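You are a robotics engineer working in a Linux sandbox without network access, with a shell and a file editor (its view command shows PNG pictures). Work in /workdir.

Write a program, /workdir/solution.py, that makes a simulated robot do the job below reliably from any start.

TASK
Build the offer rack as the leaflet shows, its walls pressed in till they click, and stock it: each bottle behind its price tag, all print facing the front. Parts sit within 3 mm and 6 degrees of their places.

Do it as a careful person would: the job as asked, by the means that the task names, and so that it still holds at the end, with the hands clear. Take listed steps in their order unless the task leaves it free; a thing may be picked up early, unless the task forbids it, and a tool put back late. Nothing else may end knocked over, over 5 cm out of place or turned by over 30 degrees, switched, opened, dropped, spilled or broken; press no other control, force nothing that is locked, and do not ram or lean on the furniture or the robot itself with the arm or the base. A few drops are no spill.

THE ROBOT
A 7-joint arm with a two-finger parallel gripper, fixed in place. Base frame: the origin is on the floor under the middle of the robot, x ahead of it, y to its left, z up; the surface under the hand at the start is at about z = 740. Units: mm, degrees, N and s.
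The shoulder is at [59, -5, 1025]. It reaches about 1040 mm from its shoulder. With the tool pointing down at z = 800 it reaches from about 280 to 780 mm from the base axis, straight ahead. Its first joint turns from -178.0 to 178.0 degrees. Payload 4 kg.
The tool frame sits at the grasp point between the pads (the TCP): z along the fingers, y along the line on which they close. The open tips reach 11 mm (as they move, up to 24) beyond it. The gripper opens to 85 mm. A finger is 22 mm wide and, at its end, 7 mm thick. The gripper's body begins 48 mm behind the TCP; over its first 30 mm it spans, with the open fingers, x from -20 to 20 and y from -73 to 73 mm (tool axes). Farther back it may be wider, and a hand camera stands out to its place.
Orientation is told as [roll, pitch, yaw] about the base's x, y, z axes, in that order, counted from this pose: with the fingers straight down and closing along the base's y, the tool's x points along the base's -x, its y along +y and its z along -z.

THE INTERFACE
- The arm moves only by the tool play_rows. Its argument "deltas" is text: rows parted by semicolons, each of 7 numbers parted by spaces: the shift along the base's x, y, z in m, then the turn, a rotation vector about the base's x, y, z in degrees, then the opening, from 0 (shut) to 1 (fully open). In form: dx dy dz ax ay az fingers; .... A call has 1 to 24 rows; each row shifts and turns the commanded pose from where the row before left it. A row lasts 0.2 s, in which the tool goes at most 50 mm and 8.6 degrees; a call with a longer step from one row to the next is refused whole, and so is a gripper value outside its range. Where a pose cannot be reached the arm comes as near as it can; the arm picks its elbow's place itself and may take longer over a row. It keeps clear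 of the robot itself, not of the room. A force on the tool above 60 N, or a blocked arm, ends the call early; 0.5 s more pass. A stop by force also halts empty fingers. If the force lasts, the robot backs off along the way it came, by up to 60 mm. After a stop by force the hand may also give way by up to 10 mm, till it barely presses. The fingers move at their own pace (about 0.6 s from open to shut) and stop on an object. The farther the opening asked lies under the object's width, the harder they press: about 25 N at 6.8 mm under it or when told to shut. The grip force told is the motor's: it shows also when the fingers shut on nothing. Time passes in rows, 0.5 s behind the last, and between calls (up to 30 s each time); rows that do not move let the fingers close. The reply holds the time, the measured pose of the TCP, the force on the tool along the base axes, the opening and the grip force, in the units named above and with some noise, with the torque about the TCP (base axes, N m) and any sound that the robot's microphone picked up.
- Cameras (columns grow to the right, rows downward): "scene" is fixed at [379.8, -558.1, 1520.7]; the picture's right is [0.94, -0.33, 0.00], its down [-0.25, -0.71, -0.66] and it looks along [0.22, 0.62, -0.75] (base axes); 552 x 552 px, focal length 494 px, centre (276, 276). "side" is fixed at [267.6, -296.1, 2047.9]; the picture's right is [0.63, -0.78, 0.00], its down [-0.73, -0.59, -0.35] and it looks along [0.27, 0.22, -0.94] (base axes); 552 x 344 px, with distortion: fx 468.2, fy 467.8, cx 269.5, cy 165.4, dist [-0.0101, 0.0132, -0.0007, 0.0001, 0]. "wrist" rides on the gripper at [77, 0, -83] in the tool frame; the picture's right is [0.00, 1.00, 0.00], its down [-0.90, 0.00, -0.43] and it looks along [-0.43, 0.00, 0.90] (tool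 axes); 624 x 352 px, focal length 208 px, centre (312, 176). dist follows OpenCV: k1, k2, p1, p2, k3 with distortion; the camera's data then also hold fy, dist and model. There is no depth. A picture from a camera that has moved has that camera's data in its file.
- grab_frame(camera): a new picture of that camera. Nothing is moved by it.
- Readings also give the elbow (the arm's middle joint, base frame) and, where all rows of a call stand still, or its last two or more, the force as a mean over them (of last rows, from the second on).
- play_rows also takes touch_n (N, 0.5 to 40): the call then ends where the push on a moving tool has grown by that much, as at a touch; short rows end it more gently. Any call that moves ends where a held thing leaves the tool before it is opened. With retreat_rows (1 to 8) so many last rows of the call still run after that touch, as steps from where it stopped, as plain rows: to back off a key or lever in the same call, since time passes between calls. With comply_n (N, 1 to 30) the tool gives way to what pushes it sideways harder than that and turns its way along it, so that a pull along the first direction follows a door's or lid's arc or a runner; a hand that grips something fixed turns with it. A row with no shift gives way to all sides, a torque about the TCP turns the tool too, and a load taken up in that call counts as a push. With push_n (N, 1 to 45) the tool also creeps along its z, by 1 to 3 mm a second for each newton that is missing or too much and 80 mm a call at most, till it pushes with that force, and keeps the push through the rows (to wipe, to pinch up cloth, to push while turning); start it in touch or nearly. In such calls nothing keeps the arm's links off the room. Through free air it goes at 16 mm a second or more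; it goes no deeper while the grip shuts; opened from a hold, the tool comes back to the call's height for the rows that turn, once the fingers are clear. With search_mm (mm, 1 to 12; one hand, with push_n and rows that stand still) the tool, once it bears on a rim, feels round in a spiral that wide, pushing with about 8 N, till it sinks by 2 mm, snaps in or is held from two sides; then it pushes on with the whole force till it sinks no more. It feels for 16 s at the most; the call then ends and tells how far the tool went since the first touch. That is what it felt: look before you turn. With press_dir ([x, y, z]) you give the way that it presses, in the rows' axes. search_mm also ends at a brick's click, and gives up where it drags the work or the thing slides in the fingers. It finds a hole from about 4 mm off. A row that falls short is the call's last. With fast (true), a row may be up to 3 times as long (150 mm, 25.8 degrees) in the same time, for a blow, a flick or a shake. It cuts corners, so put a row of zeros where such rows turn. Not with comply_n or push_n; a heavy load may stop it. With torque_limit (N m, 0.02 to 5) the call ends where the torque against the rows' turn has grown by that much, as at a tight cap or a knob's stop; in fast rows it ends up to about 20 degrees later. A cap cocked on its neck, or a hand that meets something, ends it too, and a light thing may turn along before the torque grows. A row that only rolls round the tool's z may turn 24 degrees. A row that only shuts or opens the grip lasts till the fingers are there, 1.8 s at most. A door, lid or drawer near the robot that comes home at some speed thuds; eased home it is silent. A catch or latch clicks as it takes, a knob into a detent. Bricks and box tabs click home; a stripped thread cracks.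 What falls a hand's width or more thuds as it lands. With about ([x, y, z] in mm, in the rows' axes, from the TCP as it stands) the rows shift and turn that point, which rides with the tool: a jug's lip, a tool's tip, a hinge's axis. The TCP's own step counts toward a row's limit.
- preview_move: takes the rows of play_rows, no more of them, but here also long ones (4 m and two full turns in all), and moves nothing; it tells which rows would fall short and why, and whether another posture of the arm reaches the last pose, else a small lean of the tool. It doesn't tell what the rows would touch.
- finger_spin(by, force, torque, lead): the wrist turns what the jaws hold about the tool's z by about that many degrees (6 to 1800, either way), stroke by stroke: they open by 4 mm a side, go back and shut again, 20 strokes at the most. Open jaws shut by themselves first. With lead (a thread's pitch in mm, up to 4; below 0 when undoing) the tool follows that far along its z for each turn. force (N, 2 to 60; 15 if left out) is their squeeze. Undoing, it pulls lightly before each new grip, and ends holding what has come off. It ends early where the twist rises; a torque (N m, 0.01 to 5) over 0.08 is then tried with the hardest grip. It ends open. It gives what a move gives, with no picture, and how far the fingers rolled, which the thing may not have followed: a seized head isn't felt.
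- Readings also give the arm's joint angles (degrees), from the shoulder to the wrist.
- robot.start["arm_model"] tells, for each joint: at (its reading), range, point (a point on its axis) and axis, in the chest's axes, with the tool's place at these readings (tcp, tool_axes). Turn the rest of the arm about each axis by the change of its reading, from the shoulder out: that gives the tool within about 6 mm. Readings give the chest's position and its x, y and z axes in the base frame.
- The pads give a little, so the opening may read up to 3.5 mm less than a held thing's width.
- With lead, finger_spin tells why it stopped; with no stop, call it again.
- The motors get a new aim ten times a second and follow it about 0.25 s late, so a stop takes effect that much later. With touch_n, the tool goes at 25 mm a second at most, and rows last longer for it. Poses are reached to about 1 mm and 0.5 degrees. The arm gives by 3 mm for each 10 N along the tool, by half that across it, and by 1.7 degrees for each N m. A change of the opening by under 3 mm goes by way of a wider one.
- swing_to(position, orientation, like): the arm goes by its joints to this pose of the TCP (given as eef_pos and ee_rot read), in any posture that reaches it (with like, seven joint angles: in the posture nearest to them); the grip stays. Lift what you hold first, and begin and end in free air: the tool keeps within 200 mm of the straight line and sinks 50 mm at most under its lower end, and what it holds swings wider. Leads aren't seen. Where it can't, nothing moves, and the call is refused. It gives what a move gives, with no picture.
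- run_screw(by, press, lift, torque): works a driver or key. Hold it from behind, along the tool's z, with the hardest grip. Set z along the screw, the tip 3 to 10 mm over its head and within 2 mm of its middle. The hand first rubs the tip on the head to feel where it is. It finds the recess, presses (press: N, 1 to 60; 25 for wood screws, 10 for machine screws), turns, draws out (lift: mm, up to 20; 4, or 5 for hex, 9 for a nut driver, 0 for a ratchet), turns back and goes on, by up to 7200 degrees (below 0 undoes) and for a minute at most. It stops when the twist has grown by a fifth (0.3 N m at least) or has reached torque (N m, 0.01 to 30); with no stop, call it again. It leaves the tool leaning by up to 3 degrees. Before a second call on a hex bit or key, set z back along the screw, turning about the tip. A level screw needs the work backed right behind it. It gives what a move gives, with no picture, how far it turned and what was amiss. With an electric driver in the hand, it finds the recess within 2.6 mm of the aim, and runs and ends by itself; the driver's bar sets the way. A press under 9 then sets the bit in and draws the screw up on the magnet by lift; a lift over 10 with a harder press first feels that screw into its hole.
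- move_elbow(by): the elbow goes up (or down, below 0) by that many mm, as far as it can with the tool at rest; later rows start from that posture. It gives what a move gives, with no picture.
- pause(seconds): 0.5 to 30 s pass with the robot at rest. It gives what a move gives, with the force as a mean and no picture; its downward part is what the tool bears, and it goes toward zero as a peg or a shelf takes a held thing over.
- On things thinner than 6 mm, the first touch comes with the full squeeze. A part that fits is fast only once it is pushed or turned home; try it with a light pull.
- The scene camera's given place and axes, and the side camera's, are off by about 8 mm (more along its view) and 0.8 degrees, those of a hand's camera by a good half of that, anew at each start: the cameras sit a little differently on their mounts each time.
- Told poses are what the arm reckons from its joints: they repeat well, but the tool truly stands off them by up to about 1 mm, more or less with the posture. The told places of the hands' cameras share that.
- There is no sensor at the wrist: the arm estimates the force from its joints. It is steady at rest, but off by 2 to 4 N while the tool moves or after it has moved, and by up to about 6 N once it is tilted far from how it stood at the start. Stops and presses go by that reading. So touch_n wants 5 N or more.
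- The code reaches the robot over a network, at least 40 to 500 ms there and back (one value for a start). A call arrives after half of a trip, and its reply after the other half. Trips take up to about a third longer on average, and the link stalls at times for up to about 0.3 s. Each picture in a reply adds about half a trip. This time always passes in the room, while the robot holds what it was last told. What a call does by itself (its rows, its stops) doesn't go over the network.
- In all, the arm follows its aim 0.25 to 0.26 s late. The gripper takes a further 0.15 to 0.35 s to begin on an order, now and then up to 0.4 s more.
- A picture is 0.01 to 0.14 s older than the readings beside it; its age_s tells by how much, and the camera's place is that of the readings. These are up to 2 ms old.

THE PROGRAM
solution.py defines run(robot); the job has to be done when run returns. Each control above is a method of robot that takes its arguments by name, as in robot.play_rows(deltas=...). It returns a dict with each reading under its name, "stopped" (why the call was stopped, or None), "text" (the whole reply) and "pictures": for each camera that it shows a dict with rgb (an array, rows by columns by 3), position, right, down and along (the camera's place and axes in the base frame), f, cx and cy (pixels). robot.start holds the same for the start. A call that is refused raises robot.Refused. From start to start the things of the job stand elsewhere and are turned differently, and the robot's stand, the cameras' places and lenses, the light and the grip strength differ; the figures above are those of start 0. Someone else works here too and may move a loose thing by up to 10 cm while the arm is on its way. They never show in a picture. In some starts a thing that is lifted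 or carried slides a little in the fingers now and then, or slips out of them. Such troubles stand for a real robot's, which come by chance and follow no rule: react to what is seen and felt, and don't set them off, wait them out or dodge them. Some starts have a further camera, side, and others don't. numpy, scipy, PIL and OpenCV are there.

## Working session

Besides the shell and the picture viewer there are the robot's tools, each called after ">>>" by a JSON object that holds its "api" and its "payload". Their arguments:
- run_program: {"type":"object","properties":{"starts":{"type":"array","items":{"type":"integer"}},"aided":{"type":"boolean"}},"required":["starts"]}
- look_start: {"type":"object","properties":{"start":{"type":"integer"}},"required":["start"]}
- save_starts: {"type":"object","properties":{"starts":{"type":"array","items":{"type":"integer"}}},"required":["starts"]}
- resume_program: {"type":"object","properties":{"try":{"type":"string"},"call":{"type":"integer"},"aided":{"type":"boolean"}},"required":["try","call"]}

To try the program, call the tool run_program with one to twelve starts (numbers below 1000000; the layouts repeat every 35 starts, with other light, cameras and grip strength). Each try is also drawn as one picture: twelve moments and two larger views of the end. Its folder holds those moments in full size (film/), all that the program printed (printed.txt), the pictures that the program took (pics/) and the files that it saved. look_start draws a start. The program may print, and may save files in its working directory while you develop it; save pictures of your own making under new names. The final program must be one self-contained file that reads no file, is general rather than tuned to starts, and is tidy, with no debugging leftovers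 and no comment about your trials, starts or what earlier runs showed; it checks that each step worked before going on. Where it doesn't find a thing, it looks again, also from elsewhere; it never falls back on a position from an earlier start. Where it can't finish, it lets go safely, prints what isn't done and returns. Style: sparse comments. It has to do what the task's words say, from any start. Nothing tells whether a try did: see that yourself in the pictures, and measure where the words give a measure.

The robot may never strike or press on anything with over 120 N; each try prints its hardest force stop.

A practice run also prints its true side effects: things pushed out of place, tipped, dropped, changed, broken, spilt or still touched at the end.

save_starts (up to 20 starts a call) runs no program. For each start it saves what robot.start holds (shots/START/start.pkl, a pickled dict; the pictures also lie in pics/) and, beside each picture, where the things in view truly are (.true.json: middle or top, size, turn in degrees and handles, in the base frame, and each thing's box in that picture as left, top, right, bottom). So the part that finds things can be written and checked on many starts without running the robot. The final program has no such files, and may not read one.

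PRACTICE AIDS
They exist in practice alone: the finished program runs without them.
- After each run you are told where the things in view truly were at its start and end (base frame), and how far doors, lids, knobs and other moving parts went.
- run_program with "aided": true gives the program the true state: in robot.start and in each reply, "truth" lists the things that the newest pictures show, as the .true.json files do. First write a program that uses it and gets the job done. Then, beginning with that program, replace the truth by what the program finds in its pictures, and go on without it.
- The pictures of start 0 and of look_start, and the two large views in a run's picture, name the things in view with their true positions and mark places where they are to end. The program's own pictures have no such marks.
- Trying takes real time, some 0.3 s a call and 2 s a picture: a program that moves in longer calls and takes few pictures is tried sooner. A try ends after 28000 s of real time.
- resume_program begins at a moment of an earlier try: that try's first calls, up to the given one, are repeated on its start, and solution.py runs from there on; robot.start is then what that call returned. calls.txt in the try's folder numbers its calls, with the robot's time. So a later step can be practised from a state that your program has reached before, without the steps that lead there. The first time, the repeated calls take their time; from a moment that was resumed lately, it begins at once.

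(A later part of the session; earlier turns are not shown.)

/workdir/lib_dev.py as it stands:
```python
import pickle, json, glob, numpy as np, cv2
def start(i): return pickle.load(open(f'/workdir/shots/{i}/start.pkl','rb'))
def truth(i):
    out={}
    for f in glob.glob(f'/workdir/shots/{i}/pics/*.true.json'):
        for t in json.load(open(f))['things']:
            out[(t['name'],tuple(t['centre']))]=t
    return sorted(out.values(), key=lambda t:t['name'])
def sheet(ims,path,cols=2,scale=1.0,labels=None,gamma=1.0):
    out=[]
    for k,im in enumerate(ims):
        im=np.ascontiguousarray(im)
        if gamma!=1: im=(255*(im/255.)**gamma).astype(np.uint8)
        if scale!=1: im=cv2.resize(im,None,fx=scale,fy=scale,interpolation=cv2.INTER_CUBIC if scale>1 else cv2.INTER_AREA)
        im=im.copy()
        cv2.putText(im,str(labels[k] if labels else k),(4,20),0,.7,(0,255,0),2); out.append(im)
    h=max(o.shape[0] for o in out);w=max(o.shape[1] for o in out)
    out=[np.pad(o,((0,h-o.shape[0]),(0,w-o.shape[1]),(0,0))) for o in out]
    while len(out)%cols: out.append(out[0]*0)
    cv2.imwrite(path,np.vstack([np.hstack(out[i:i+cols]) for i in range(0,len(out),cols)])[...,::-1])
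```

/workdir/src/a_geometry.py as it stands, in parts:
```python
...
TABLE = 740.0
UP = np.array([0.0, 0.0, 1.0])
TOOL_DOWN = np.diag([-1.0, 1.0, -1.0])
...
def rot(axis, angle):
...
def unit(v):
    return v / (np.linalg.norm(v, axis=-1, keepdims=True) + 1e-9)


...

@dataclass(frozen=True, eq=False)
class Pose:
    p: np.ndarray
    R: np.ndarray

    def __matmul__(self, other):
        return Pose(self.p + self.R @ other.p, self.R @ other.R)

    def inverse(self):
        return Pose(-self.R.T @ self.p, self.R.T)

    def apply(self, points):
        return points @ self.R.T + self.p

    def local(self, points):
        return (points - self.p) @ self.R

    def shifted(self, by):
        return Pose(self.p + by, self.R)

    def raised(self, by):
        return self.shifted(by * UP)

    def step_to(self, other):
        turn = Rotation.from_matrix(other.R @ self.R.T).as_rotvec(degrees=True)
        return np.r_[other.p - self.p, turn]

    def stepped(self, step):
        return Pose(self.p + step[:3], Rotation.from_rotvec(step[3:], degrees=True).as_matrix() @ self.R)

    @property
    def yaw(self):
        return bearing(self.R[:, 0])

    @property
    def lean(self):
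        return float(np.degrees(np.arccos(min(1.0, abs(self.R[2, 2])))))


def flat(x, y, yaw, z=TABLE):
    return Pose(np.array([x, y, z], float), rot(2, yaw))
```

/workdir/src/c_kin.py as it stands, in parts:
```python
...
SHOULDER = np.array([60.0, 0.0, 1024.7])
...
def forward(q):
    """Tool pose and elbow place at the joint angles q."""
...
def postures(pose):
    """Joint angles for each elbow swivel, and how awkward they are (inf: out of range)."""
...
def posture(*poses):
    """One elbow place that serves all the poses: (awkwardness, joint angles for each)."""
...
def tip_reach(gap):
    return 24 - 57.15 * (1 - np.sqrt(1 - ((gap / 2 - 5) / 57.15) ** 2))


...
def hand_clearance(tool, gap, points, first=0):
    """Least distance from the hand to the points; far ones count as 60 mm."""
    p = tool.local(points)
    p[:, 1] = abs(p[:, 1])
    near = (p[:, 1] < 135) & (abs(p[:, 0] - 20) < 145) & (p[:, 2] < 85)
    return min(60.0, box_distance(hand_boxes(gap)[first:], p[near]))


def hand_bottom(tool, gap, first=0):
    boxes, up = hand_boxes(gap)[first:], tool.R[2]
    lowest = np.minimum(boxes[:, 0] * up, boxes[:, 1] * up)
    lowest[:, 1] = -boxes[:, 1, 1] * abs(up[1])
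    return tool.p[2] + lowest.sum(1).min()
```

>>> {"api": "run_program", "payload": {"starts": [2,3,7,21,26,27], "aided": true}}

```text
start 2: the program ran to its end; ended at 43 s after 20 calls; force stops 0; side effects: none; picture: runs/008_start2/film.png
truly, at the start (base frame, mm): rack plinth middle [537.0, 331.0, 751.0], turned 78.0 degrees; brown price tag middle [382.0, 154.0, 758.0], turned -86.0 degrees; small iron bottle middle [519.0, 184.0, 782.0], turned -10.0 degrees; small iron bottle middle [634.0, 57.0, 782.0], turned -96.0 degrees; purple price tag middle [455.0, 169.0, 758.0], turned -61.0 degrees; small lutein bottle middle [505.0, 89.0, 782.0], turned 47.0 degrees; small lutein bottle middle [627.0, 177.0, 782.0], turned -88.0 degrees; grey divider middle [481.0, 509.0, 768.0], turned -80.0 degrees; grey divider middle [508.0, 553.0, 768.0], turned -97.0 degrees; grey divider middle [477.0, 604.0, 768.0], turned -83.0 degrees; blue front fence middle [467.0, 661.0, 762.0], turned 15.0 degrees; red header board middle [660.0, 543.0, 834.0], turned -63.0 degrees
truly, at the end (base frame, mm): rack plinth middle [537.0, 331.0, 751.0], turned 78.0 degrees; brown price tag middle [382.0, 154.0, 758.0], turned -86.0 degrees; small iron bottle middle [519.0, 184.0, 782.0], turned -10.0 degrees; small iron bottle middle [634.0, 57.0, 782.0], turned -96.0 degrees; purple price tag middle [455.0, 169.0, 758.0], turned -61.0 degrees; small lutein bottle middle [505.0, 89.0, 782.0], turned 47.0 degrees; small lutein bottle middle [627.0, 177.0, 782.0], turned -88.0 degrees; grey divider middle [481.0, 509.0, 768.0], turned -80.0 degrees; grey divider middle [508.0, 553.0, 768.0], turned -97.0 degrees; grey divider middle [477.0,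 604.0, 768.0], turned -83.0 degrees; blue front fence middle [467.0, 661.0, 762.0], turned 15.0 degrees; red header board middle [660.0, 543.0, 834.0], turned -63.0 degrees; leaflet middle [892.0, 324.0, 873.0], turned -76.0 degrees
real 45 43.2

start 3: the program ran to its end; ended at 50 s after 20 calls; force stops 0; side effects: none; picture: runs/008_start3/film.png
truly, at the start (base frame, mm): rack plinth middle [567.0, 252.0, 751.0], turned 6.0 degrees; brown price tag middle [436.0, -60.0, 758.0], turned -92.0 degrees; small iron bottle middle [509.0, 106.0, 782.0], turned -43.0 degrees; small iron bottle middle [750.0, 2.0, 782.0], turned -107.0 degrees; purple price tag middle [412.0, 179.0, 758.0], turned -69.0 degrees; small lutein bottle middle [638.0, -64.0, 782.0], turned -150.0 degrees; small lutein bottle middle [544.0, 18.0, 782.0], turned -71.0 degrees; grey divider middle [526.0, 385.0, 768.0], turned -72.0 degrees; grey divider middle [516.0, 449.0, 768.0], turned -107.0 degrees; grey divider middle [509.0, 540.0, 768.0], turned -57.0 degrees; blue front fence middle [634.0, 492.0, 762.0], turned -53.0 degrees; red header board middle [734.0, 361.0, 834.0], turned -87.0 degrees
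truly, at the end (base frame, mm): rack plinth middle [567.0, 252.0, 751.0], turned 6.0 degrees; brown price tag middle [436.0, -60.0, 758.0], turned -92.0 degrees; small iron bottle middle [509.0, 106.0, 782.0], turned -43.0 degrees; small iron bottle middle [750.0, 2.0, 782.0], turned -107.0 degrees; purple price tag middle [412.0, 179.0, 758.0], turned -69.0 degrees; small lutein bottle middle [638.0, -64.0, 782.0], turned -150.0 degrees; small lutein bottle middle [544.0, 18.0, 782.0], turned -71.0 degrees; grey divider middle [526.0, 385.0, 768.0], turned -72.0 degrees; grey divider middle [516.0, 449.0, 768.0], turned -107.0 degrees; grey divider middle [509.0, 540.0, 768.0], turned -57.0 degrees; blue front fence middle [634.0, 492.0, 762.0], turned -53.0 degrees; red header board middle [734.0, 361.0, 834.0], turned -87.0 degrees; leaflet middle [895.0, 346.0, 873.0], turned -93.0 degrees
real 49 49.6

start 7: the program ran to its end; ended at 43 s after 20 calls; force stops 0; side effects: none; picture: runs/008_start7/film.png
truly, at the start (base frame, mm): rack plinth middle [629.0, 279.0, 751.0], turned 144.0 degrees; brown price tag middle [396.0, 4.0, 758.0], turned -102.0 degrees; small iron bottle middle [529.0, 110.0, 782.0], turned -90.0 degrees; small iron bottle middle [624.0, -19.0, 782.0], turned 101.0 degrees; purple price tag middle [472.0, 66.0, 758.0], turned -74.0 degrees; small lutein bottle middle [497.0, -15.0, 782.0], turned -24.0 degrees; small lutein bottle middle [679.0, 105.0, 782.0], turned -62.0 degrees; grey divider middle [438.0, 340.0, 768.0], turned -110.0 degrees; grey divider middle [563.0, 462.0, 768.0], turned -111.0 degrees; grey divider middle [444.0, 547.0, 768.0], turned -113.0 degrees; blue front fence middle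 [679.0, 626.0, 762.0], turned -9.0 degrees; red header board middle [659.0, 526.0, 834.0], turned -82.0 degrees
truly, at the end (base frame, mm): rack plinth middle [629.0, 279.0, 751.0], turned 144.0 degrees; brown price tag middle [396.0, 4.0, 758.0], turned -102.0 degrees; small iron bottle middle [529.0, 110.0, 782.0], turned -90.0 degrees; small iron bottle middle [624.0, -19.0, 782.0], turned 101.0 degrees; purple price tag middle [472.0, 66.0, 758.0], turned -74.0 degrees; small lutein bottle middle [497.0, -15.0, 782.0], turned -24.0 degrees; small lutein bottle middle [679.0, 105.0, 782.0], turned -62.0 degrees; grey divider middle [438.0, 340.0, 768.0], turned -110.0 degrees; grey divider middle [563.0, 462.0, 768.0], turned -111.0 degrees; grey divider middle [444.0, 547.0, 768.0], turned -113.0 degrees; blue front fence middle [679.0, 626.0, 762.0], turned -9.0 degrees; red header board middle [659.0, 526.0, 834.0], turned -82.0 degrees; leaflet middle [941.0, 245.0, 873.0], turned -96.0 degrees
real 45 42.7

start 21: the program ran to its end; ended at 49 s after 20 calls; force stops 0; side effects: none; picture: runs/008_start21/film.png
truly, at the start (base frame, mm): rack plinth middle [497.0, 223.0, 751.0], turned -13.0 degrees; brown price tag middle [462.0, -41.0, 758.0], turned -104.0 degrees; small iron bottle middle [663.0, 176.0, 782.0], turned -153.0 degrees; small iron bottle middle [748.0, 43.0, 782.0], turned 15.0 degrees; purple price tag middle [421.0, 25.0, 758.0], turned -88.0 degrees; small lutein bottle middle [536.0, 9.0, 782.0], turned -87.0 degrees; small lutein bottle middle [609.0, 76.0, 782.0], turned -90.0 degrees; grey divider middle [484.0, 405.0, 768.0], turned -81.0 degrees; grey divider middle [480.0, 357.0, 768.0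], turned -94.0 degrees; grey divider middle [483.0, 470.0, 768.0], turned -113.0 degrees; blue front fence middle [656.0, 315.0, 762.0], turned 91.0 degrees; red header board middle [705.0, 366.0, 834.0], turned -97.0 degrees
truly, at the end (base frame, mm): rack plinth middle [497.0, 223.0, 751.0], turned -13.0 degrees; brown price tag middle [462.0, -41.0, 758.0], turned -104.0 degrees; small iron bottle middle [663.0, 176.0, 782.0], turned -153.0 degrees; small iron bottle middle [748.0, 43.0, 782.0], turned 15.0 degrees; purple price tag middle [421.0, 25.0, 758.0], turned -88.0 degrees; small lutein bottle middle [536.0, 9.0, 782.0], turned -87.0 degrees; small lutein bottle middle [609.0, 76.0, 782.0], turned -90.0 degrees; grey divider middle [484.0, 405.0, 768.0], turned -81.0 degrees; grey divider middle [480.0, 357.0, 768.0], turned -94.0 degrees; grey divider middle [483.0, 470.0, 768.0], turned -113.0 degrees; blue front fence middle [656.0, 315.0, 762.0], turned 91.0 degrees; red header board middle [705.0, 366.0, 834.0], turned -97.0 degrees
real 49 48.0

start 26: the program ran to its end; ended at 42 s after 20 calls; force stops 0; side effects: none; picture: runs/008_start26/film.png
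truly, at the start (base frame, mm): rack plinth middle [611.0, 315.0, 751.0], turned -72.0 degrees; brown price tag middle [354.0, -2.0, 758.0], turned -88.0 degrees; small iron bottle middle [455.0, 116.0, 782.0], turned -97.0 degrees; small iron bottle middle [687.0, 73.0, 782.0], turned -106.0 degrees; purple price tag middle [393.0, 140.0, 758.0], turned -59.0 degrees; small lutein bottle middle [526.0, 3.0, 782.0], turned -114.0 degrees; small lutein bottle middle [538.0, 113.0, 782.0], turned 29.0 degrees; grey divider middle [399.0, 405.0, 768.0], turned -76.0 degrees; grey divider middle [383.0, 509.0, 768.0], turned -76.0 degrees; grey divider middle [441.0, 605.0, 768.0], turned -57.0 degrees; blue front fence middle [418.0, 261.0, 762.0], turned 113.0 degrees; red header board middle [600.0, 575.0, 834.0], turned -108.0 degrees
truly, at the end (base frame, mm): rack plinth middle [611.0, 315.0, 751.0], turned -72.0 degrees; brown price tag middle [354.0, -2.0, 758.0], turned -88.0 degrees; small iron bottle middle [455.0, 116.0, 782.0], turned -97.0 degrees; small iron bottle middle [687.0, 73.0, 782.0], turned -106.0 degrees; purple price tag middle [393.0, 140.0, 758.0], turned -59.0 degrees; small lutein bottle middle [526.0, 3.0, 782.0], turned -114.0 degrees; small lutein bottle middle [538.0, 113.0, 782.0], turned 29.0 degrees; grey divider middle [399.0, 405.0, 768.0], turned -76.0 degrees; grey divider middle [383.0, 509.0, 768.0], turned -76.0 degrees; grey divider middle [441.0, 605.0, 768.0], turned -57.0 degrees; blue front fence middle [418.0, 261.0, 762.0], turned 113.0 degrees; red header board middle [600.0, 575.0, 834.0], turned -108.0 degrees; leaflet middle [857.0, 360.0, 873.0], turned -85.0 degrees
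real 46 41.8

start 27: the program ran to its end; ended at 47 s after 19 calls; force stops 0; side effects: none; picture: runs/008_start27/film.png
truly, at the start (base frame, mm): rack plinth middle [396.0, 179.0, 751.0], turned -30.0 degrees; brown price tag middle [409.0, -61.0, 758.0], turned -66.0 degrees; small iron bottle middle [391.0, 21.0, 782.0], turned -76.0 degrees; small iron bottle middle [572.0, -56.0, 782.0], turned -122.0 degrees; purple price tag middle [314.0, -19.0, 758.0], turned 88.0 degrees; small lutein bottle middle [481.0, -66.0, 782.0], turned -139.0 degrees; small lutein bottle middle [556.0, 25.0, 782.0], turned -163.0 degrees; grey divider middle [460.0, 339.0, 768.0], turned -79.0 degrees; grey divider middle [329.0, 382.0, 768.0], turned -80.0 degrees; grey divider middle [489.0, 452.0, 768.0], turned -123.0 degrees; blue front fence middle [539.0, 164.0, 762.0], turned -90.0 degrees; red header board middle [598.0, 414.0, 834.0], turned -72.0 degrees; leaflet middle [729.0, 105.0, 873.0], turned -93.0 degrees; long post middle [519.0, -290.0, 809.0], turned -90.0 degrees; short post middle [434.0, -290.0, 784.0], turned -90.0 degrees; round offer sign middle [614.0, -290.0, 762.0], turned -90.0 degrees
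truly, at the end (base frame, mm): rack plinth middle [396.0, 179.0, 751.0], turned -30.0 degrees; brown price tag middle [409.0, -61.0, 758.0], turned -66.0 degrees; small iron bottle middle [391.0, 21.0, 782.0], turned -76.0 degrees; small iron bottle middle [572.0, -56.0, 782.0], turned -122.0 degrees; purple price tag middle [314.0, -19.0, 758.0], turned 88.0 degrees; small lutein bottle middle [481.0, -66.0, 782.0], turned -139.0 degrees; small lutein bottle middle [556.0, 25.0, 782.0], turned -163.0 degrees; grey divider middle [460.0, 339.0, 768.0], turned -79.0 degrees; grey divider middle [329.0, 382.0, 768.0], turned -80.0 degrees; grey divider middle [489.0, 452.0, 768.0], turned -123.0 degrees; blue front fence middle [539.0, 164.0, 762.0], turned -90.0 degrees; red header board middle [598.0, 414.0, 834.0], turned -72.0 degrees; leaflet middle [729.0, 105.0, 873.0], turned -93.0 degrees
refused -90 0.13432378665857098 it found no way there; nothing moved
real 50 47.0
```

```bash
cd /workdir; python3 -c "
from lib_dev import *
ims=[];L=[]
for s in (2,21,26,27):
    P=pickle.load(open(f'runs/008_start{s}/survey.pkl','rb'))
    for k in (1,4,6): ims.append(P[k][1]['rgb']);L.append(f'{s}/{k}')
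sheet(ims,'/tmp/a.png',3,1,L)
"
```

```text
(no output)
```

View /tmp/a.png

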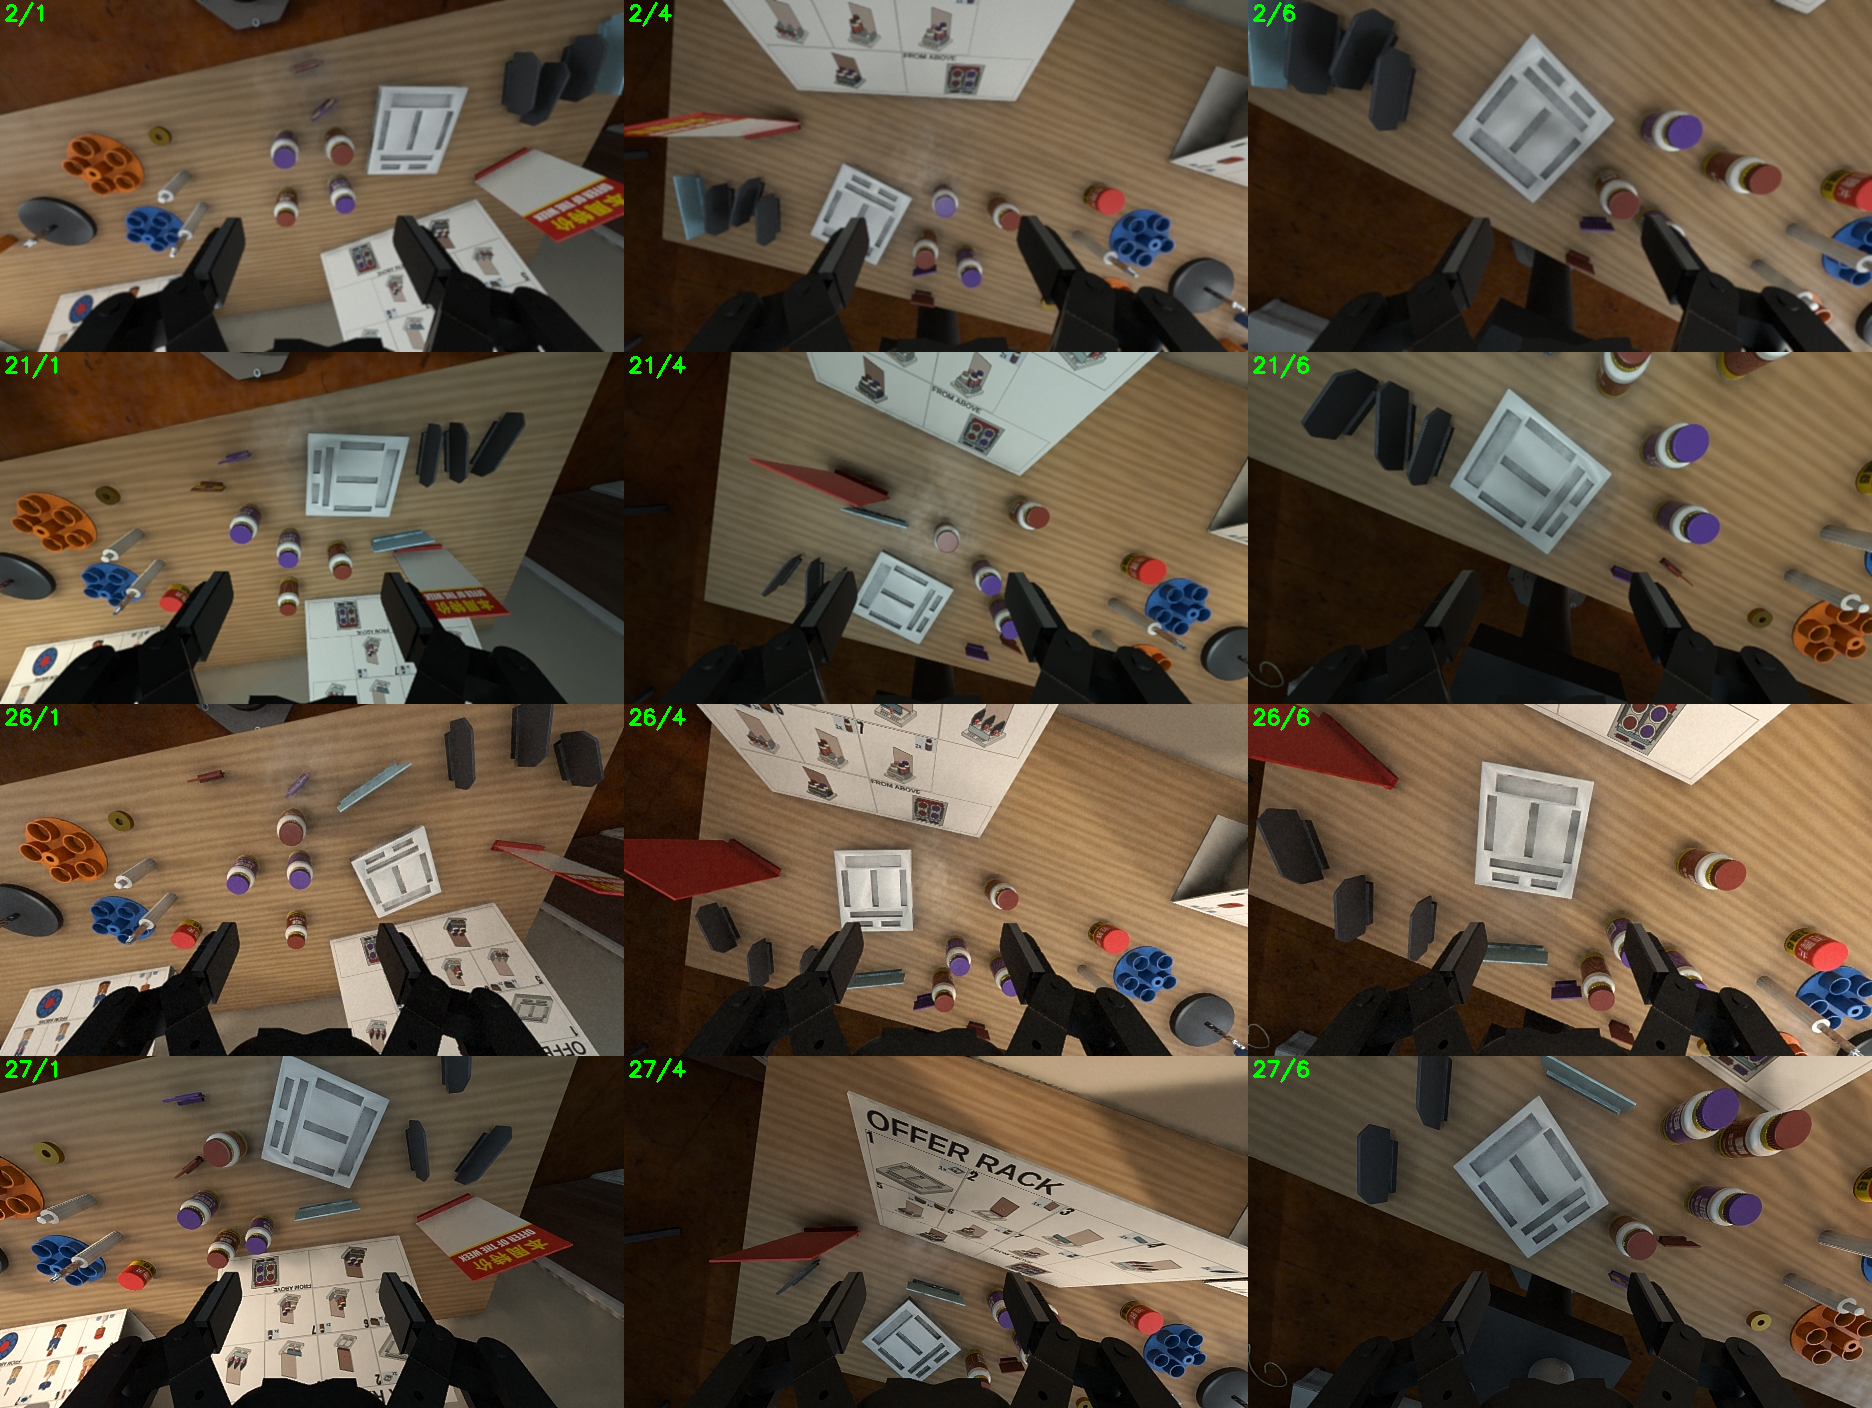

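```bash
cd /workdir; cat > src/b_shapes.py <<'E'

# ---------------------------------------------------------------- the parts
# A part's frame stands under its middle, with x along its length and the print facing -y.

FOOT = 10.0
PLINTH_TOP = 22.0


def sheet(corner, u, v, step):
    """Points that cover the parallelogram spanned by u and v."""
    a, b = (np.linspace(0, 1, int(np.linalg.norm(w) / step) + 2) for w in (u, v))
    return (np.add(corner, a[:, None, None] * u) + b[:, None] * v).reshape(-1, 3)


class Plate:
    """A wall or a price tag: a thin plate on a wider foot."""

    def __init__(self, name, colour, length, height, thick, foot, bite, chamfer=0, printed=None):
        self.name, self.colour, self.printed = name, colour, printed
        self.length, self.height, self.thick, self.foot = length, height, thick, foot
        self.bite, self.chamfer = bite, chamfer
        self.period = 360 if printed else 180
        self.clicks = length > 100
        self.radius = length / 2
        self.width = thick
        self.open_gap = 22
        self.release_gap = 14 if self.clicks else 8
        face = sheet((-length / 2, 0, FOOT), (length, 0, 0), (0, 0, height - FOOT), 6)
        face = face[length / 2 - abs(face[:, 0]) + height - face[:, 2] >= chamfer - 1]
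        top = sheet((-foot[0] / 2, -foot[1] / 2, FOOT), (foot[0], 0, 0), (0, foot[1], 0), 8)
        side = np.array([0, thick / 2, 0])
        self.skin = np.vstack([face + side, face - side, top, top * (1, 1, 0)])

    def holds(self):
        """Tool poses in the part's frame, each with a measure of how poor a hold it is."""
        offsets = (0, -12, 12, -25, 25, -38, 38) if self.clicks else (0, -10, 10)
        for flip, tilt, x in product((0, 180), range(-64, 65, 8), offsets):
            if abs(x) > self.foot[0] / 2 - 9:
                continue
            R = rot(1, tilt) @ rot(2, flip) @ TOOL_DOWN
            tip = np.array([x + 9 * R[0, 2], 0, self.height - self.bite + 11 * abs(R[2, 0])])
            tool = Pose(tip - tip_reach(self.thick) * R[:, 2], R)
            if hand_clearance(tool, self.open_gap, self.skin, first=3) > 6:
                yield tool, (tilt / 26) ** 2 + (x / 22) ** 2


class Bottle:
    height, radius, cap_radius, cap_foot, shoulder = 85.0, 24.5, 20.0, 67.0, 58.0
    width, open_gap, release_gap = 40, 60, 47
    period, clicks = 360, False

    def __init__(self, name, colour):
        self.name, self.colour = name, colour
        ring = rot(2, np.arange(0, 360, 15.0))[:, :, 0]
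        profile = [(self.radius, z) for z in range(0, 61, 10)] + [(20, 67), (20, 76), (20, 85), (10, 85)]
        self.skin = np.vstack([r * ring + z * UP for r, z in profile])

    def holds(self):
        for turn, tilt in product(range(0, 360, 15), (0, 12, -12, 20, -20, 30, -30, 40, -40)):
            R = rot(2, turn) @ rot(1, tilt) @ TOOL_DOWN
            tip = self.cap_foot + 7 * abs(np.sin(np.radians(tilt)))
            behind = tip_reach(self.width) - (78 - tip) / abs(R[2, 2])
            yield Pose(78 * UP - behind * R[:, 2], R), ((tilt + 6) / 26) ** 2


class Plinth:
    name, colour, period = "plinth", "white", 360
    size, height, radius = (152.0, 172.0), PLINTH_TOP, 115.0
    pockets = ((0, 63.5, 111.2, 23.2), (0, -48, 111.2, 13.2),
               (-59, 7.5, 13.2, 77.4), (0, 7.5, 13.2, 77.4), (59, 7.5, 13.2, 77.4),
               (-29.5, -69.2, 41.2, 13.2), (29.5, -69.2, 41.2, 13.2))
    skin = sheet((-76, -86, PLINTH_TOP), (152, 0, 0), (0, 172, 0), 8)


class Leaflet:
    """The leaning board; its frame stands under the middle of its lower edge."""
    name, colour, period = "leaflet", "white", 360
    length, depth, height, radius = 420.0, 134.0, 265.0, 250.0
    skin = sheet((-length / 2, 0, 0), (length, 0, 0), (0, depth, height), 10)


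PLINTH, LEAFLET = Plinth(), Leaflet()
HEADER = Plate("header board", "red", 128, 188, 3, (110, 22), bite=27, printed="white")
FENCE = Plate("front fence", "blue", 128, 44, 4, (110, 12), bite=22)
DIVIDER = Plate("divider", "dark", 105, 56, 4, (76.4, 12), bite=24, chamfer=16)
IRON_TAG = Plate("iron price tag", "brown", 54, 36, 3, (40, 12), bite=18, printed="yellow")
LUTEIN_TAG = Plate("lutein price tag", "purple", 54, 36, 3, (40, 12), bite=18, printed="yellow")
IRON, LUTEIN = Bottle("iron bottle", "brown"), Bottle("lutein bottle", "purple")

# The leaflet's steps, each with its place in the plinth's frame.
SEAT = PLINTH_TOP - FOOT
STEPS = (
    (HEADER, flat(0, 63.5, 0, SEAT)),
    (FENCE, flat(0, -48, 0, SEAT)),
    (DIVIDER, flat(0, 7.5, 90, SEAT)),
    (DIVIDER, flat(-59, 7.5, 90, SEAT)),
    (DIVIDER, flat(59, 7.5, 90, SEAT)),
    (IRON_TAG, flat(-29.5, -69.2, 0, SEAT)),
    (LUTEIN_TAG, flat(29.5, -69.2, 0, SEAT)),
    (IRON, flat(-29.5, 34.5, 0, PLINTH_TOP)),
    (IRON, flat(-29.5, -19.5, 0, PLINTH_TOP)),
    (LUTEIN, flat(29.5, 34.5, 0, PLINTH_TOP)),
    (LUTEIN, flat(29.5, -19.5, 0, PLINTH_TOP)),
)
HALF_TURN = flat(0, 0, 180, 0)


@dataclass(eq=False)
class Thing:
    shape: object
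    pose: Pose
    place: Pose = None

    @property
    def skin(self):
        return self.pose.apply(self.shape.skin)


@lru_cache(maxsize=None)
def holds(shape):
    return sorted(shape.holds(), key=lambda hold: hold[1])

E
cat > src/e_plan.py <<'E'

# ---------------------------------------------------------------- planning

HOVER = 42.0


def strain(tool, gap, obstacles):
    """How hard it is for the hand to come down to this pose (inf: it cannot)."""
    cost, _ = posture(tool, tool.raised(HOVER))
    if not np.isfinite(cost) or hand_bottom(tool, gap) < TABLE + 5 or hand_bottom(tool, gap, 3) < TABLE + 25:
        return np.inf
    fingers, body = hand_clearance(tool, gap, obstacles), hand_clearance(tool, gap, obstacles, first=2)
    if fingers < 1 or body < 4:
        return np.inf
    return cost + 4 * max(0, 1 - fingers / 9) ** 2 + 12 * max(0, 1 - body / 24) ** 2


def nearby(points, pose, radius=420):
    return points[np.hypot(*(points[:, :2] - pose.p[:2]).T) < radius]


def best_hold(shape, start, goals, at_start, at_goal, limit=np.inf):
    """The cheapest (cost, hold, goal) for a direct move; start or goals may be None."""
    best = (limit, None, None)
    for hold, cost in holds(shape):
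        if cost >= best[0]:
            break
        if start is not None:
            cost += strain(start @ hold, shape.open_gap, at_start)
        for goal in goals or [None]:
            if cost < best[0]:
                total = cost + (strain(goal @ hold, shape.release_gap, at_goal) if goal else 0)
                best = min(best, (total, hold, goal), key=lambda option: option[0])
    return best


def free_spots(world, part, reach):
    """Bare places on the table with this much room round them, easiest to reach first."""
    spots = world.bare_table(reach + 6)
    others = world.obstacles(part)
    spots = spots[cKDTree(others[:, :2]).query(spots)[0] > reach + 12]
    radial = np.hypot(*spots.T)
    return spots[np.argsort(abs(radial - 560) + 0.25 * np.hypot(*(spots - part.pose.p[:2]).T))]


def rest_for(world, part, hold, then=None):
    """Where a part in this hold can be stood on the table, to be taken by the hold `then`."""
    shape, obstacles = part.shape, world.obstacles(part)
    best, tried = (np.inf, None), []
    for spot in free_spots(world, part, shape.radius):
        if any(np.hypot(*(spot - other)) < 45 for other in tried):
            continue
        tried.append(spot)
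        near = nearby(obstacles, flat(*spot, 0))
        for yaw in range(0, 360, 20):
            rest = flat(*spot, yaw)
            cost = strain(rest @ hold, shape.open_gap, near)
            if then is not None and cost < best[0]:
                cost += strain(rest @ then, shape.open_gap, near)
            best = min(best, (cost, rest), key=lambda option: option[0])
        if best[0] < 0.4 * len(tried) or len(tried) > 25:
            break
    return best


def plan_move(world, part, place, direct_only=False):
    """(cost, hold, goal, final): straight to the place, or first to a rest for a new hold."""
    shape, obstacles = part.shape, world.obstacles(part)
    seat = world.plinth.pose @ place
    goals = [seat, seat @ HALF_TURN] if shape.period == 180 else [seat]
    at_start, at_goal = nearby(obstacles, part.pose), nearby(obstacles, seat)
    direct = best_hold(shape, part.pose, goals, at_start, at_goal)
    if direct[0] < 6 or direct_only:
        return direct + (True,)
    put_cost, put, _ = best_hold(shape, None, goals, None, at_goal)
    take_cost, take, _ = best_hold(shape, part.pose, None, at_start, None)
    cost = put_cost + take_cost + 5
    if cost < direct[0]:
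        rest_cost, rest = rest_for(world, part, take, put)
        if cost + rest_cost < direct[0]:
            return cost + rest_cost, take, rest, False
    return direct + (True,)


class Route:
    """Finds a clear way for the hand and what it holds."""

    def __init__(self, obstacles, gap, load=None):
        self.obstacles, self.gap = obstacles, gap
        self.tree = cKDTree(obstacles)
        self.load = np.zeros((0, 3)) if load is None else load[::3]

    def bottom(self, tool):
        return tool.apply(self.load)[:, 2].min(initial=hand_bottom(tool, self.gap))

    def clearance(self, tool):
        load = self.tree.query(tool.apply(self.load), distance_upper_bound=60)[0].min(initial=60)
        return min(load, hand_clearance(tool, self.gap, self.obstacles), self.bottom(tool) - TABLE)

    def clear(self, tools, margin):
        """The margin holds throughout, save where an end of the way is itself tighter."""
        gaps = np.array([self.clearance(tool) for tool in tools])
        run = np.cumsum([0] + [np.linalg.norm(a.p - b.p) for a, b in zip(tools, tools[1:])])
        need = np.minimum(0.6 * gaps[0] + 0.15 * np.maximum(run - 40, 0), margin)
        need = np.minimum(0.6 * gaps[-1] + 0.15 * np.maximum(run[-1] - run - 40, 0), need)
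        return bool((gaps >= need).all())

    def line_clear(self, a, b, margin=12):
        step = a.step_to(b)
        count = int(np.linalg.norm(step[:3]) / 12 + np.linalg.norm(step[3:]) / 5) + 2
        return self.clear([a.stepped(step * t) for t in np.linspace(0, 1, count)], margin)

    def above(self, tool, height):
        """A reachable pose over this one with nothing of hand or load under that height."""
        inward = -unit((tool.p - SHOULDER) * (1, 1, 0))
        rise = max(0.0, TABLE + height - self.bottom(tool))
        for back in (0, 20, 45, 75, 110, -25, -50):
            high = tool.raised(rise).shifted(back * inward)
            if posture(tool, high)[0] < posture(tool)[0] + 5 and self.line_clear(tool, high):
                return high
        return None

    def swing(self, qa, qb, height):
        """Postures on the way from qa to qb, or None if that passes too low or too near."""
        count = int(abs(qb - qa) @ (1, 1, 0.7, 0.7, 0.4, 0.4, 0.2) / 2.5) + 3
        path = np.linspace(qa, qb, count)
        tools = [forward(q)[0] for q in path]
        if min(map(self.bottom, tools)) < TABLE + height - 25 or not self.clear(tools, 32):
            return None
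        return path

    def find(self, start, q_start, goal, q_goal):
        """(pose to rise to, joint path, pose to come down from), as low as is safe."""
        for height in (115, 150, 190, 235, 275, 320, 370):
            a, b = self.above(start, height), self.above(goal, height)
            if a is None or b is None:
                continue
            qa, qb = nearest_posture(a, q_start), nearest_posture(b, q_goal)
            path = self.swing(qa, qb, height)
            if path is not None:
                return a, path, b
        return None


def nearest_posture(tool, like):
    q, cost = postures(tool)
    return q[np.argmin(abs(q - like).sum(1) + np.where(np.isfinite(cost), cost, 1e4))]

E
cat > dev/study.py <<'E'
import sys,time; sys.path.insert(0,'/workdir')
from lib_dev import *
exec(''.join(open(f'/workdir/src/{n}.py').read() for n in('a_geometry','b_shapes','c_kin','e_plan')))
KIND={'rack plinth':PLINTH,'red header board':HEADER,'blue front fence':FENCE,'grey divider':DIVIDER,'brown price tag':IRON_TAG,'purple price tag':LUTEIN_TAG,'small iron bottle':IRON,'small lutein bottle':LUTEIN}
class W:
    def __init__(s,T):
        s.things=[Thing(KIND[t['name']],flat(*t['centre'][:2],t['yaw']+(90 if 'div' in t['name'] else 0))) for t in T if t['name'] in KIND]
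        s.plinth=[t for t in s.things if t.shape is PLINTH][0]
        s.x0=min(t.pose.p[0] for t in s.things)-40
    def obstacles(s,skip): return np.vstack([t.skin for t in s.things if t is not skip])
    def bare_table(s,m):
        g=np.mgrid[300:900:15,-300:700:15].reshape(2,-1).T
        return g[(g[:,0]>s.x0+m)&(g[:,0]<s.x0+430-m)&(abs(g[:,1]-s.plinth.pose.p[1])<350-m)]
def sim(w):
    out=[]
    for shape,place in STEPS:
        opts=[(plan_move(w,p,place),p) for p in w.things if p.shape is shape and p.place is None]
        (c,h,g,final),p=min(opts,key=lambda o:o[0][0])
        out.append('INF' if h is None else f"{c:.0f}/{h.lean:.0f}{'' if final else 'R'}")
        p.place=place;p.pose=w.plinth.pose@place
    return out
if __name__=='__main__':
  for i in range(35):
    t0=time.time();print(i,' '.join(sim(W(truth(i)))),round(time.time()-t0,1),flush=True)
E
python3 dev/study.py
```

```text
0 INF 0/0 1/8 0/8 1/8 4/8 6/8 2/30 0/12 5/30 0/12 4.7
1 11/56R 1/16 0/16 0/16 0/16 6/8 8/8 1/30 0/12 3/30 0/12 4.3
2 INF 3/16 0/16 1/8 0/16 4/8 13/32 1/30 0/12 4/30 0/12 4.5
3 8/40R INF 0/16 0/16 11/16 4/8 4/8 1/30 0/12 3/30 0/12 5.1
4 3/32 0/0 0/16 0/16 0/8 4/8 6/8 3/20 0/12 6/20 1/12 4.3
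5 0/0 0/8 0/16 0/16 0/16 4/8 6/8 1/30 0/12 3/30 0/12 4.9
6 INF INF 0/16 0/16 0/16 4/8 4/8 1/30 0/12 3/30 0/12 4.0
7 3/40 INF 0/8 1/8 0/16 5/8 10/16 8/20 0/0 6/20 0/12 6.1
8 1/16 5/40 0/16 0/16 1/8 6/8 4/8 1/30 0/12 4/30 0/12 4.5
9 INF 0/16 0/16 0/8 0/16 4/8 5/8 1/30 0/12 3/30 0/12 4.6
10 0/8 0/8 0/16 1/8 0/16 4/8 4/8 3/20 0/12 3/30 0/12 3.6
11 0/8 0/0 0/16 0/16 0/16 4/8 5/8 2/30 0/12 4/30 1/12 5.3
12 0/16 0/0 0/16 1/16 0/16 4/8 11/8 2/30 0/12 4/30 0/12 4.7
13 1/24 0/0 0/16 0/16 0/16 4/8 10/24 1/30 0/12 5/30 0/12 4.4
14 0/8 0/0 0/16 0/16 2/24 10/24 5/8 1/30 0/12 3/30 0/12 4.6
15 INF 1/8 0/16 1/24 INF 4/8 14/48R 1/30 0/12 3/30 0/12 4.2
16 INF 0/0 0/16 0/16 0/16 4/8 4/8 1/30 0/12 3/30 0/12 2.3
17 0/0 0/0 0/16 0/16 0/16 5/8 INF 1/30 0/12 4/30 0/12 4.5
18 INF 0/0 0/16 0/16 2/32 4/8 4/8 1/30 0/12 4/30 0/12 3.9
19 2/32 1/24 1/16 INF 0/16 4/8 4/8 4/30 0/12 3/30 0/12 3.8
20 4/40 0/0 0/16 0/16 1/16 7/8 4/8 1/30 1/12 4/30 0/12 3.0
21 1/24 0/0 0/16 0/8 8/40 4/8 4/8 2/30 0/12 4/30 0/12 5.9
22 3/32 0/0 0/16 0/16 0/16 4/8 7/8 2/30 0/12 3/30 0/12 4.8
23 0/0 0/0 0/16 0/16 0/16 9/24 8/8 1/30 0/12 5/30 0/12 4.7
24 INF INF 0/16 0/16 0/16 8/16 11/32 1/30 0/12 4/30 0/12 4.2
25 INF 1/24 0/16 0/16 0/16 7/8 4/8 1/30 0/12 5/30 0/12 4.2
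26 2/24 0/0 0/16 0/16 1/16 5/8 6/0 1/30 0/12 4/30 0/12 3.6
27 0/8 0/8 1/8 1/8 1/16 12/8 10/8 4/30 0/0 4/30 1/12 6.2
28 INF 0/0 0/8 INF 1/16 5/8 4/8 6/30 5/12R 8/40 1/0 6.5
29 3/24 0/8 0/16 0/16 0/8 4/8 4/8 2/30 0/12 6/20 0/12 4.3
30 1/24 1/24 0/16 0/16 0/16 4/8 4/8 4/20 0/0 5/20 0/12 4.4
31 0/16 0/0 0/16 0/16 1/16 7/8 7/8 1/30 0/12 4/30 1/12 5.1
32 1/24 0/8 0/16 0/16 0/16 4/8 4/8 1/30 0/12 3/30 0/12 4.3
33 0/8 0/0 1/8 0/8 2/8 4/8 4/8 1/30 0/0 4/30 0/12 4.9
34 3/24 1/24 0/16 0/16 1/16 5/8 4/8 1/30 0/12 4/30 0/12 4.3
```

```bash
cd /workdir; python3 - <<'E'
s=open('src/e_plan.py').read()
a=s.index('def best_hold'); b=s.index('def free_spots')
s=s[:a]+'''@dataclass(frozen=True, eq=False)
class Pick:
    cost: float
    hold: Pose = None
    entry: Pose = None
    closing: Pose = None
    gap: float = 0.0


@dataclass(frozen=True, eq=False)
class Move:
    cost: float
    pick: Pick = None
    goal: Pose = None
    final: bool = True


def tipped(pivot, angle):
    R = rot(0, angle)
    return Pose(pivot - R @ pivot, R)


def plan_pick(part, hold, obstacles):
    """A plate out of upright reach is met with a leaning hand and tipped into line with it."""
    shape, tool = part.shape, part.pose @ hold
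    best = Pick(strain(tool, shape.open_gap, obstacles), hold, tool, tool, shape.open_gap)
    if best.cost < 4 or isinstance(shape, Bottle):
        return best
    toward = np.sign(part.pose.local(SHOULDER)[1])
    pinch = (shape.height - shape.bite / 2) * UP
    for lean in (10, 18, 26, 34, 42, -10, -18):
        cost = 2.5 + (lean / 17) ** 2
        if cost >= best.cost:
            continue
        angle = -toward * lean
        entry = part.pose @ tipped(pinch, angle) @ hold
        gap = shape.thick + 15 + shape.bite * np.tan(np.radians(abs(lean)))
        cost += strain(entry, gap, obstacles)
        edge = np.array([0, -np.sign(angle) * shape.foot[1] / 2, 0])
        for pivot, extra in ((edge, 0), (pinch, 2)):
            if cost + extra < best.cost:
                leaning = part.pose @ tipped(pivot, angle)
                closing = leaning @ hold
                room = cKDTree(obstacles).query(leaning.apply(shape.skin))[0].min()
                if room > 9 and np.isfinite(strain(closing, gap, obstacles)):
                    best = Pick(cost + extra, hold, entry, closing, gap)
    return best


def best_move(shape, part, goals, at_start, at_goal):
    """The cheapest direct move; with no part or no goals, only the other end counts."""
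    best = Move(np.inf)
    for hold, cost in holds(shape):
        if cost >= best.cost:
            break
        goal = None
        if goals:
            strains = [strain(goal @ hold, shape.release_gap, at_goal) for goal in goals]
            cost, goal = cost + min(strains), goals[np.argmin(strains)]
        if cost < best.cost:
            pick = plan_pick(part, hold, at_start) if part else Pick(0, hold)
            if cost + pick.cost < best.cost:
                best = Move(cost + pick.cost, pick, goal)
    return best


'''+s[b:]
a=s.index('def plan_move'); b=s.index('class Route')
s=s[:a]+'''def seats(shape, plinth, place):
    seat = plinth @ place
    return [seat, seat @ HALF_TURN] if shape.period == 180 else [seat]


def plan_move(world, part, place):
    """Straight to the place, or first to a rest on the table for a better hold."""
    shape, obstacles = part.shape, world.obstacles(part)
    goals = seats(shape, world.plinth.pose, place)
    at_start, at_goal = nearby(obstacles, part.pose), nearby(obstacles, goals[0])
    direct = best_move(shape, part, goals, at_start, at_goal)
    if direct.cost < 6:
        return direct
    put = best_move(shape, None, goals, None, at_goal)
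    take = best_move(shape, part, None, at_start, None)
    cost = put.cost + take.cost + 5
    if cost < direct.cost:
        rest_cost, rest = rest_for(world, part, take.pick.hold, put.pick.hold)
        if cost + rest_cost < direct.cost:
            return Move(cost + rest_cost, take.pick, rest, False)
    return direct


'''+s[b:]
open('src/e_plan.py','w').write(s)
s=open('dev/study.py').read()
a=s.index('def sim'); b=s.index("if __name__")
s=s[:a]+'''def sim(w):
    out=[]
    for shape,place in STEPS:
        opts=[(plan_move(w,p,place),p) for p in w.things if p.shape is shape and p.place is None]
        m,p=min(opts,key=lambda o:o[0].cost)
        if m.pick is None:
            put=best_move(shape,None,seats(shape,w.plinth.pose,place),None,w.obstacles(p))
            out.append('INFput' if put.pick is None else 'INFpick')
        else:
            k=m.pick;lean=np.linalg.norm((p.pose@k.hold).step_to(k.entry)[3:])
            out.append(f"{m.cost:.0f}/{k.hold.lean:.0f}{'' if m.final else 'R'}"+(f"L{lean:.0f}{'a' if np.allclose(k.entry.p,k.closing.p) else 'b'}" if lean>1 else ''))
        p.place=place;p.pose=w.plinth.pose@place
    return out
'''+s[b:]
open('dev/study.py','w').write(s)
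E
python3 dev/study.py
```

```text
0 4/0L18b 0/0 1/8 0/8 1/8 4/8 6/8 2/30 0/12 5/30 0/12 4.9
1 7/8L34b 1/16 0/16 0/16 0/16 6/8 8/8 1/30 0/12 3/30 0/12 3.9
2 5/0L26b 3/16 0/16 1/8 0/16 4/8 12/24L18b 1/30 0/12 4/30 0/12 6.2
3 4/8L18b 3/0L10b 0/16 0/16 4/8L18b 4/8 4/8 1/30 0/12 3/30 0/12 7.6
4 3/32 0/0 0/16 0/16 0/8 4/8 6/8 3/20 0/12 6/20 1/12 4.0
5 0/0 0/8 0/16 0/16 0/16 4/8 6/8 1/30 0/12 3/30 0/12 4.7
6 4/8L18b 6/32L10b 0/16 0/16 0/16 4/8 4/8 1/30 0/12 3/30 0/12 5.6
7 3/40 5/32L18b 0/8 1/8 0/16 5/8 10/16 8/20 0/0 6/20 0/12 6.8
8 1/16 5/40 0/16 0/16 1/8 6/8 4/8 1/30 0/12 4/30 0/12 4.5
9 4/0L18b 0/16 0/16 0/8 0/16 4/8 5/8 1/30 0/12 3/30 0/12 3.9
10 0/8 0/8 0/16 1/8 0/16 4/8 4/8 3/20 0/12 3/30 0/12 3.3
11 0/8 0/0 0/16 0/16 0/16 4/8 5/8 2/30 0/12 4/30 1/12 4.1
12 0/16 0/0 0/16 1/16 0/16 4/8 11/8L10b 2/30 0/12 4/30 0/12 5.0
13 1/24 0/0 0/16 0/16 0/16 4/8 10/24 1/30 0/12 5/30 0/12 4.2
14 0/8 0/0 0/16 0/16 2/24 10/24 5/8 1/30 0/12 3/30 0/12 5.8
15 10/8L42b 1/8 0/16 1/24 4/16L10b 4/8 13/8L26b 1/30 0/12 3/30 0/12 8.6
16 7/40L18b 0/0 0/16 0/16 0/16 4/8 4/8 1/30 0/12 3/30 0/12 2.6
17 0/0 0/0 0/16 0/16 0/16 5/8 17/40L26b 1/30 0/12 4/30 0/12 5.4
18 4/8L18b 0/0 0/16 0/16 2/32 4/8 4/8 1/30 0/12 4/30 0/12 5.3
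19 2/32 1/24 1/16 INFput 0/16 4/8 4/8 4/30 0/12 3/30 0/12 3.2
20 4/40 0/0 0/16 0/16 1/16 7/8 4/8 1/30 1/12 4/30 0/12 3.5
21 1/24 0/0 0/16 0/8 5/16L18b 4/8 4/8 2/30 0/12 4/30 0/12 13.4
22 3/32 0/0 0/16 0/16 0/16 4/8 7/8 2/30 0/12 3/30 0/12 4.3
23 0/0 0/0 0/16 0/16 0/16 8/8L10b 8/8 1/30 0/12 5/30 0/12 4.4
24 6/8L26b 7/24L26b 0/16 0/16 0/16 8/8L18b 11/32 1/30 0/12 4/30 0/12 6.9
25 4/0L18b 1/24 0/16 0/16 0/16 7/8 4/8 1/30 0/12 5/30 0/12 4.0
26 2/24 0/0 0/16 0/16 1/16 5/8 6/0 1/30 0/12 4/30 0/12 2.8
27 0/8 0/8 1/8 1/8 1/16 12/8 10/8 4/30 0/0 4/30 1/12 5.9
28 5/16L26b 0/0 0/8 INFput 1/16 5/8 4/8 6/30 5/12R 8/40 1/0 6.7
29 3/24 0/8 0/16 0/16 0/8 4/8 4/8 2/30 0/12 6/20 0/12 3.4
30 1/24 1/24 0/16 0/16 0/16 4/8 4/8 4/20 0/0 5/20 0/12 4.1
31 0/16 0/0 0/16 0/16 1/16 7/8 7/8 1/30 0/12 4/30 1/12 5.3
32 1/24 0/8 0/16 0/16 0/16 4/8 4/8 1/30 0/12 3/30 0/12 3.7
33 0/8 0/0 1/8 0/8 2/8 4/8 4/8 1/30 0/0 4/30 0/12 4.3
34 3/24 1/24 0/16 0/16 1/16 5/8 4/8 1/30 0/12 4/30 0/12 4.2
```

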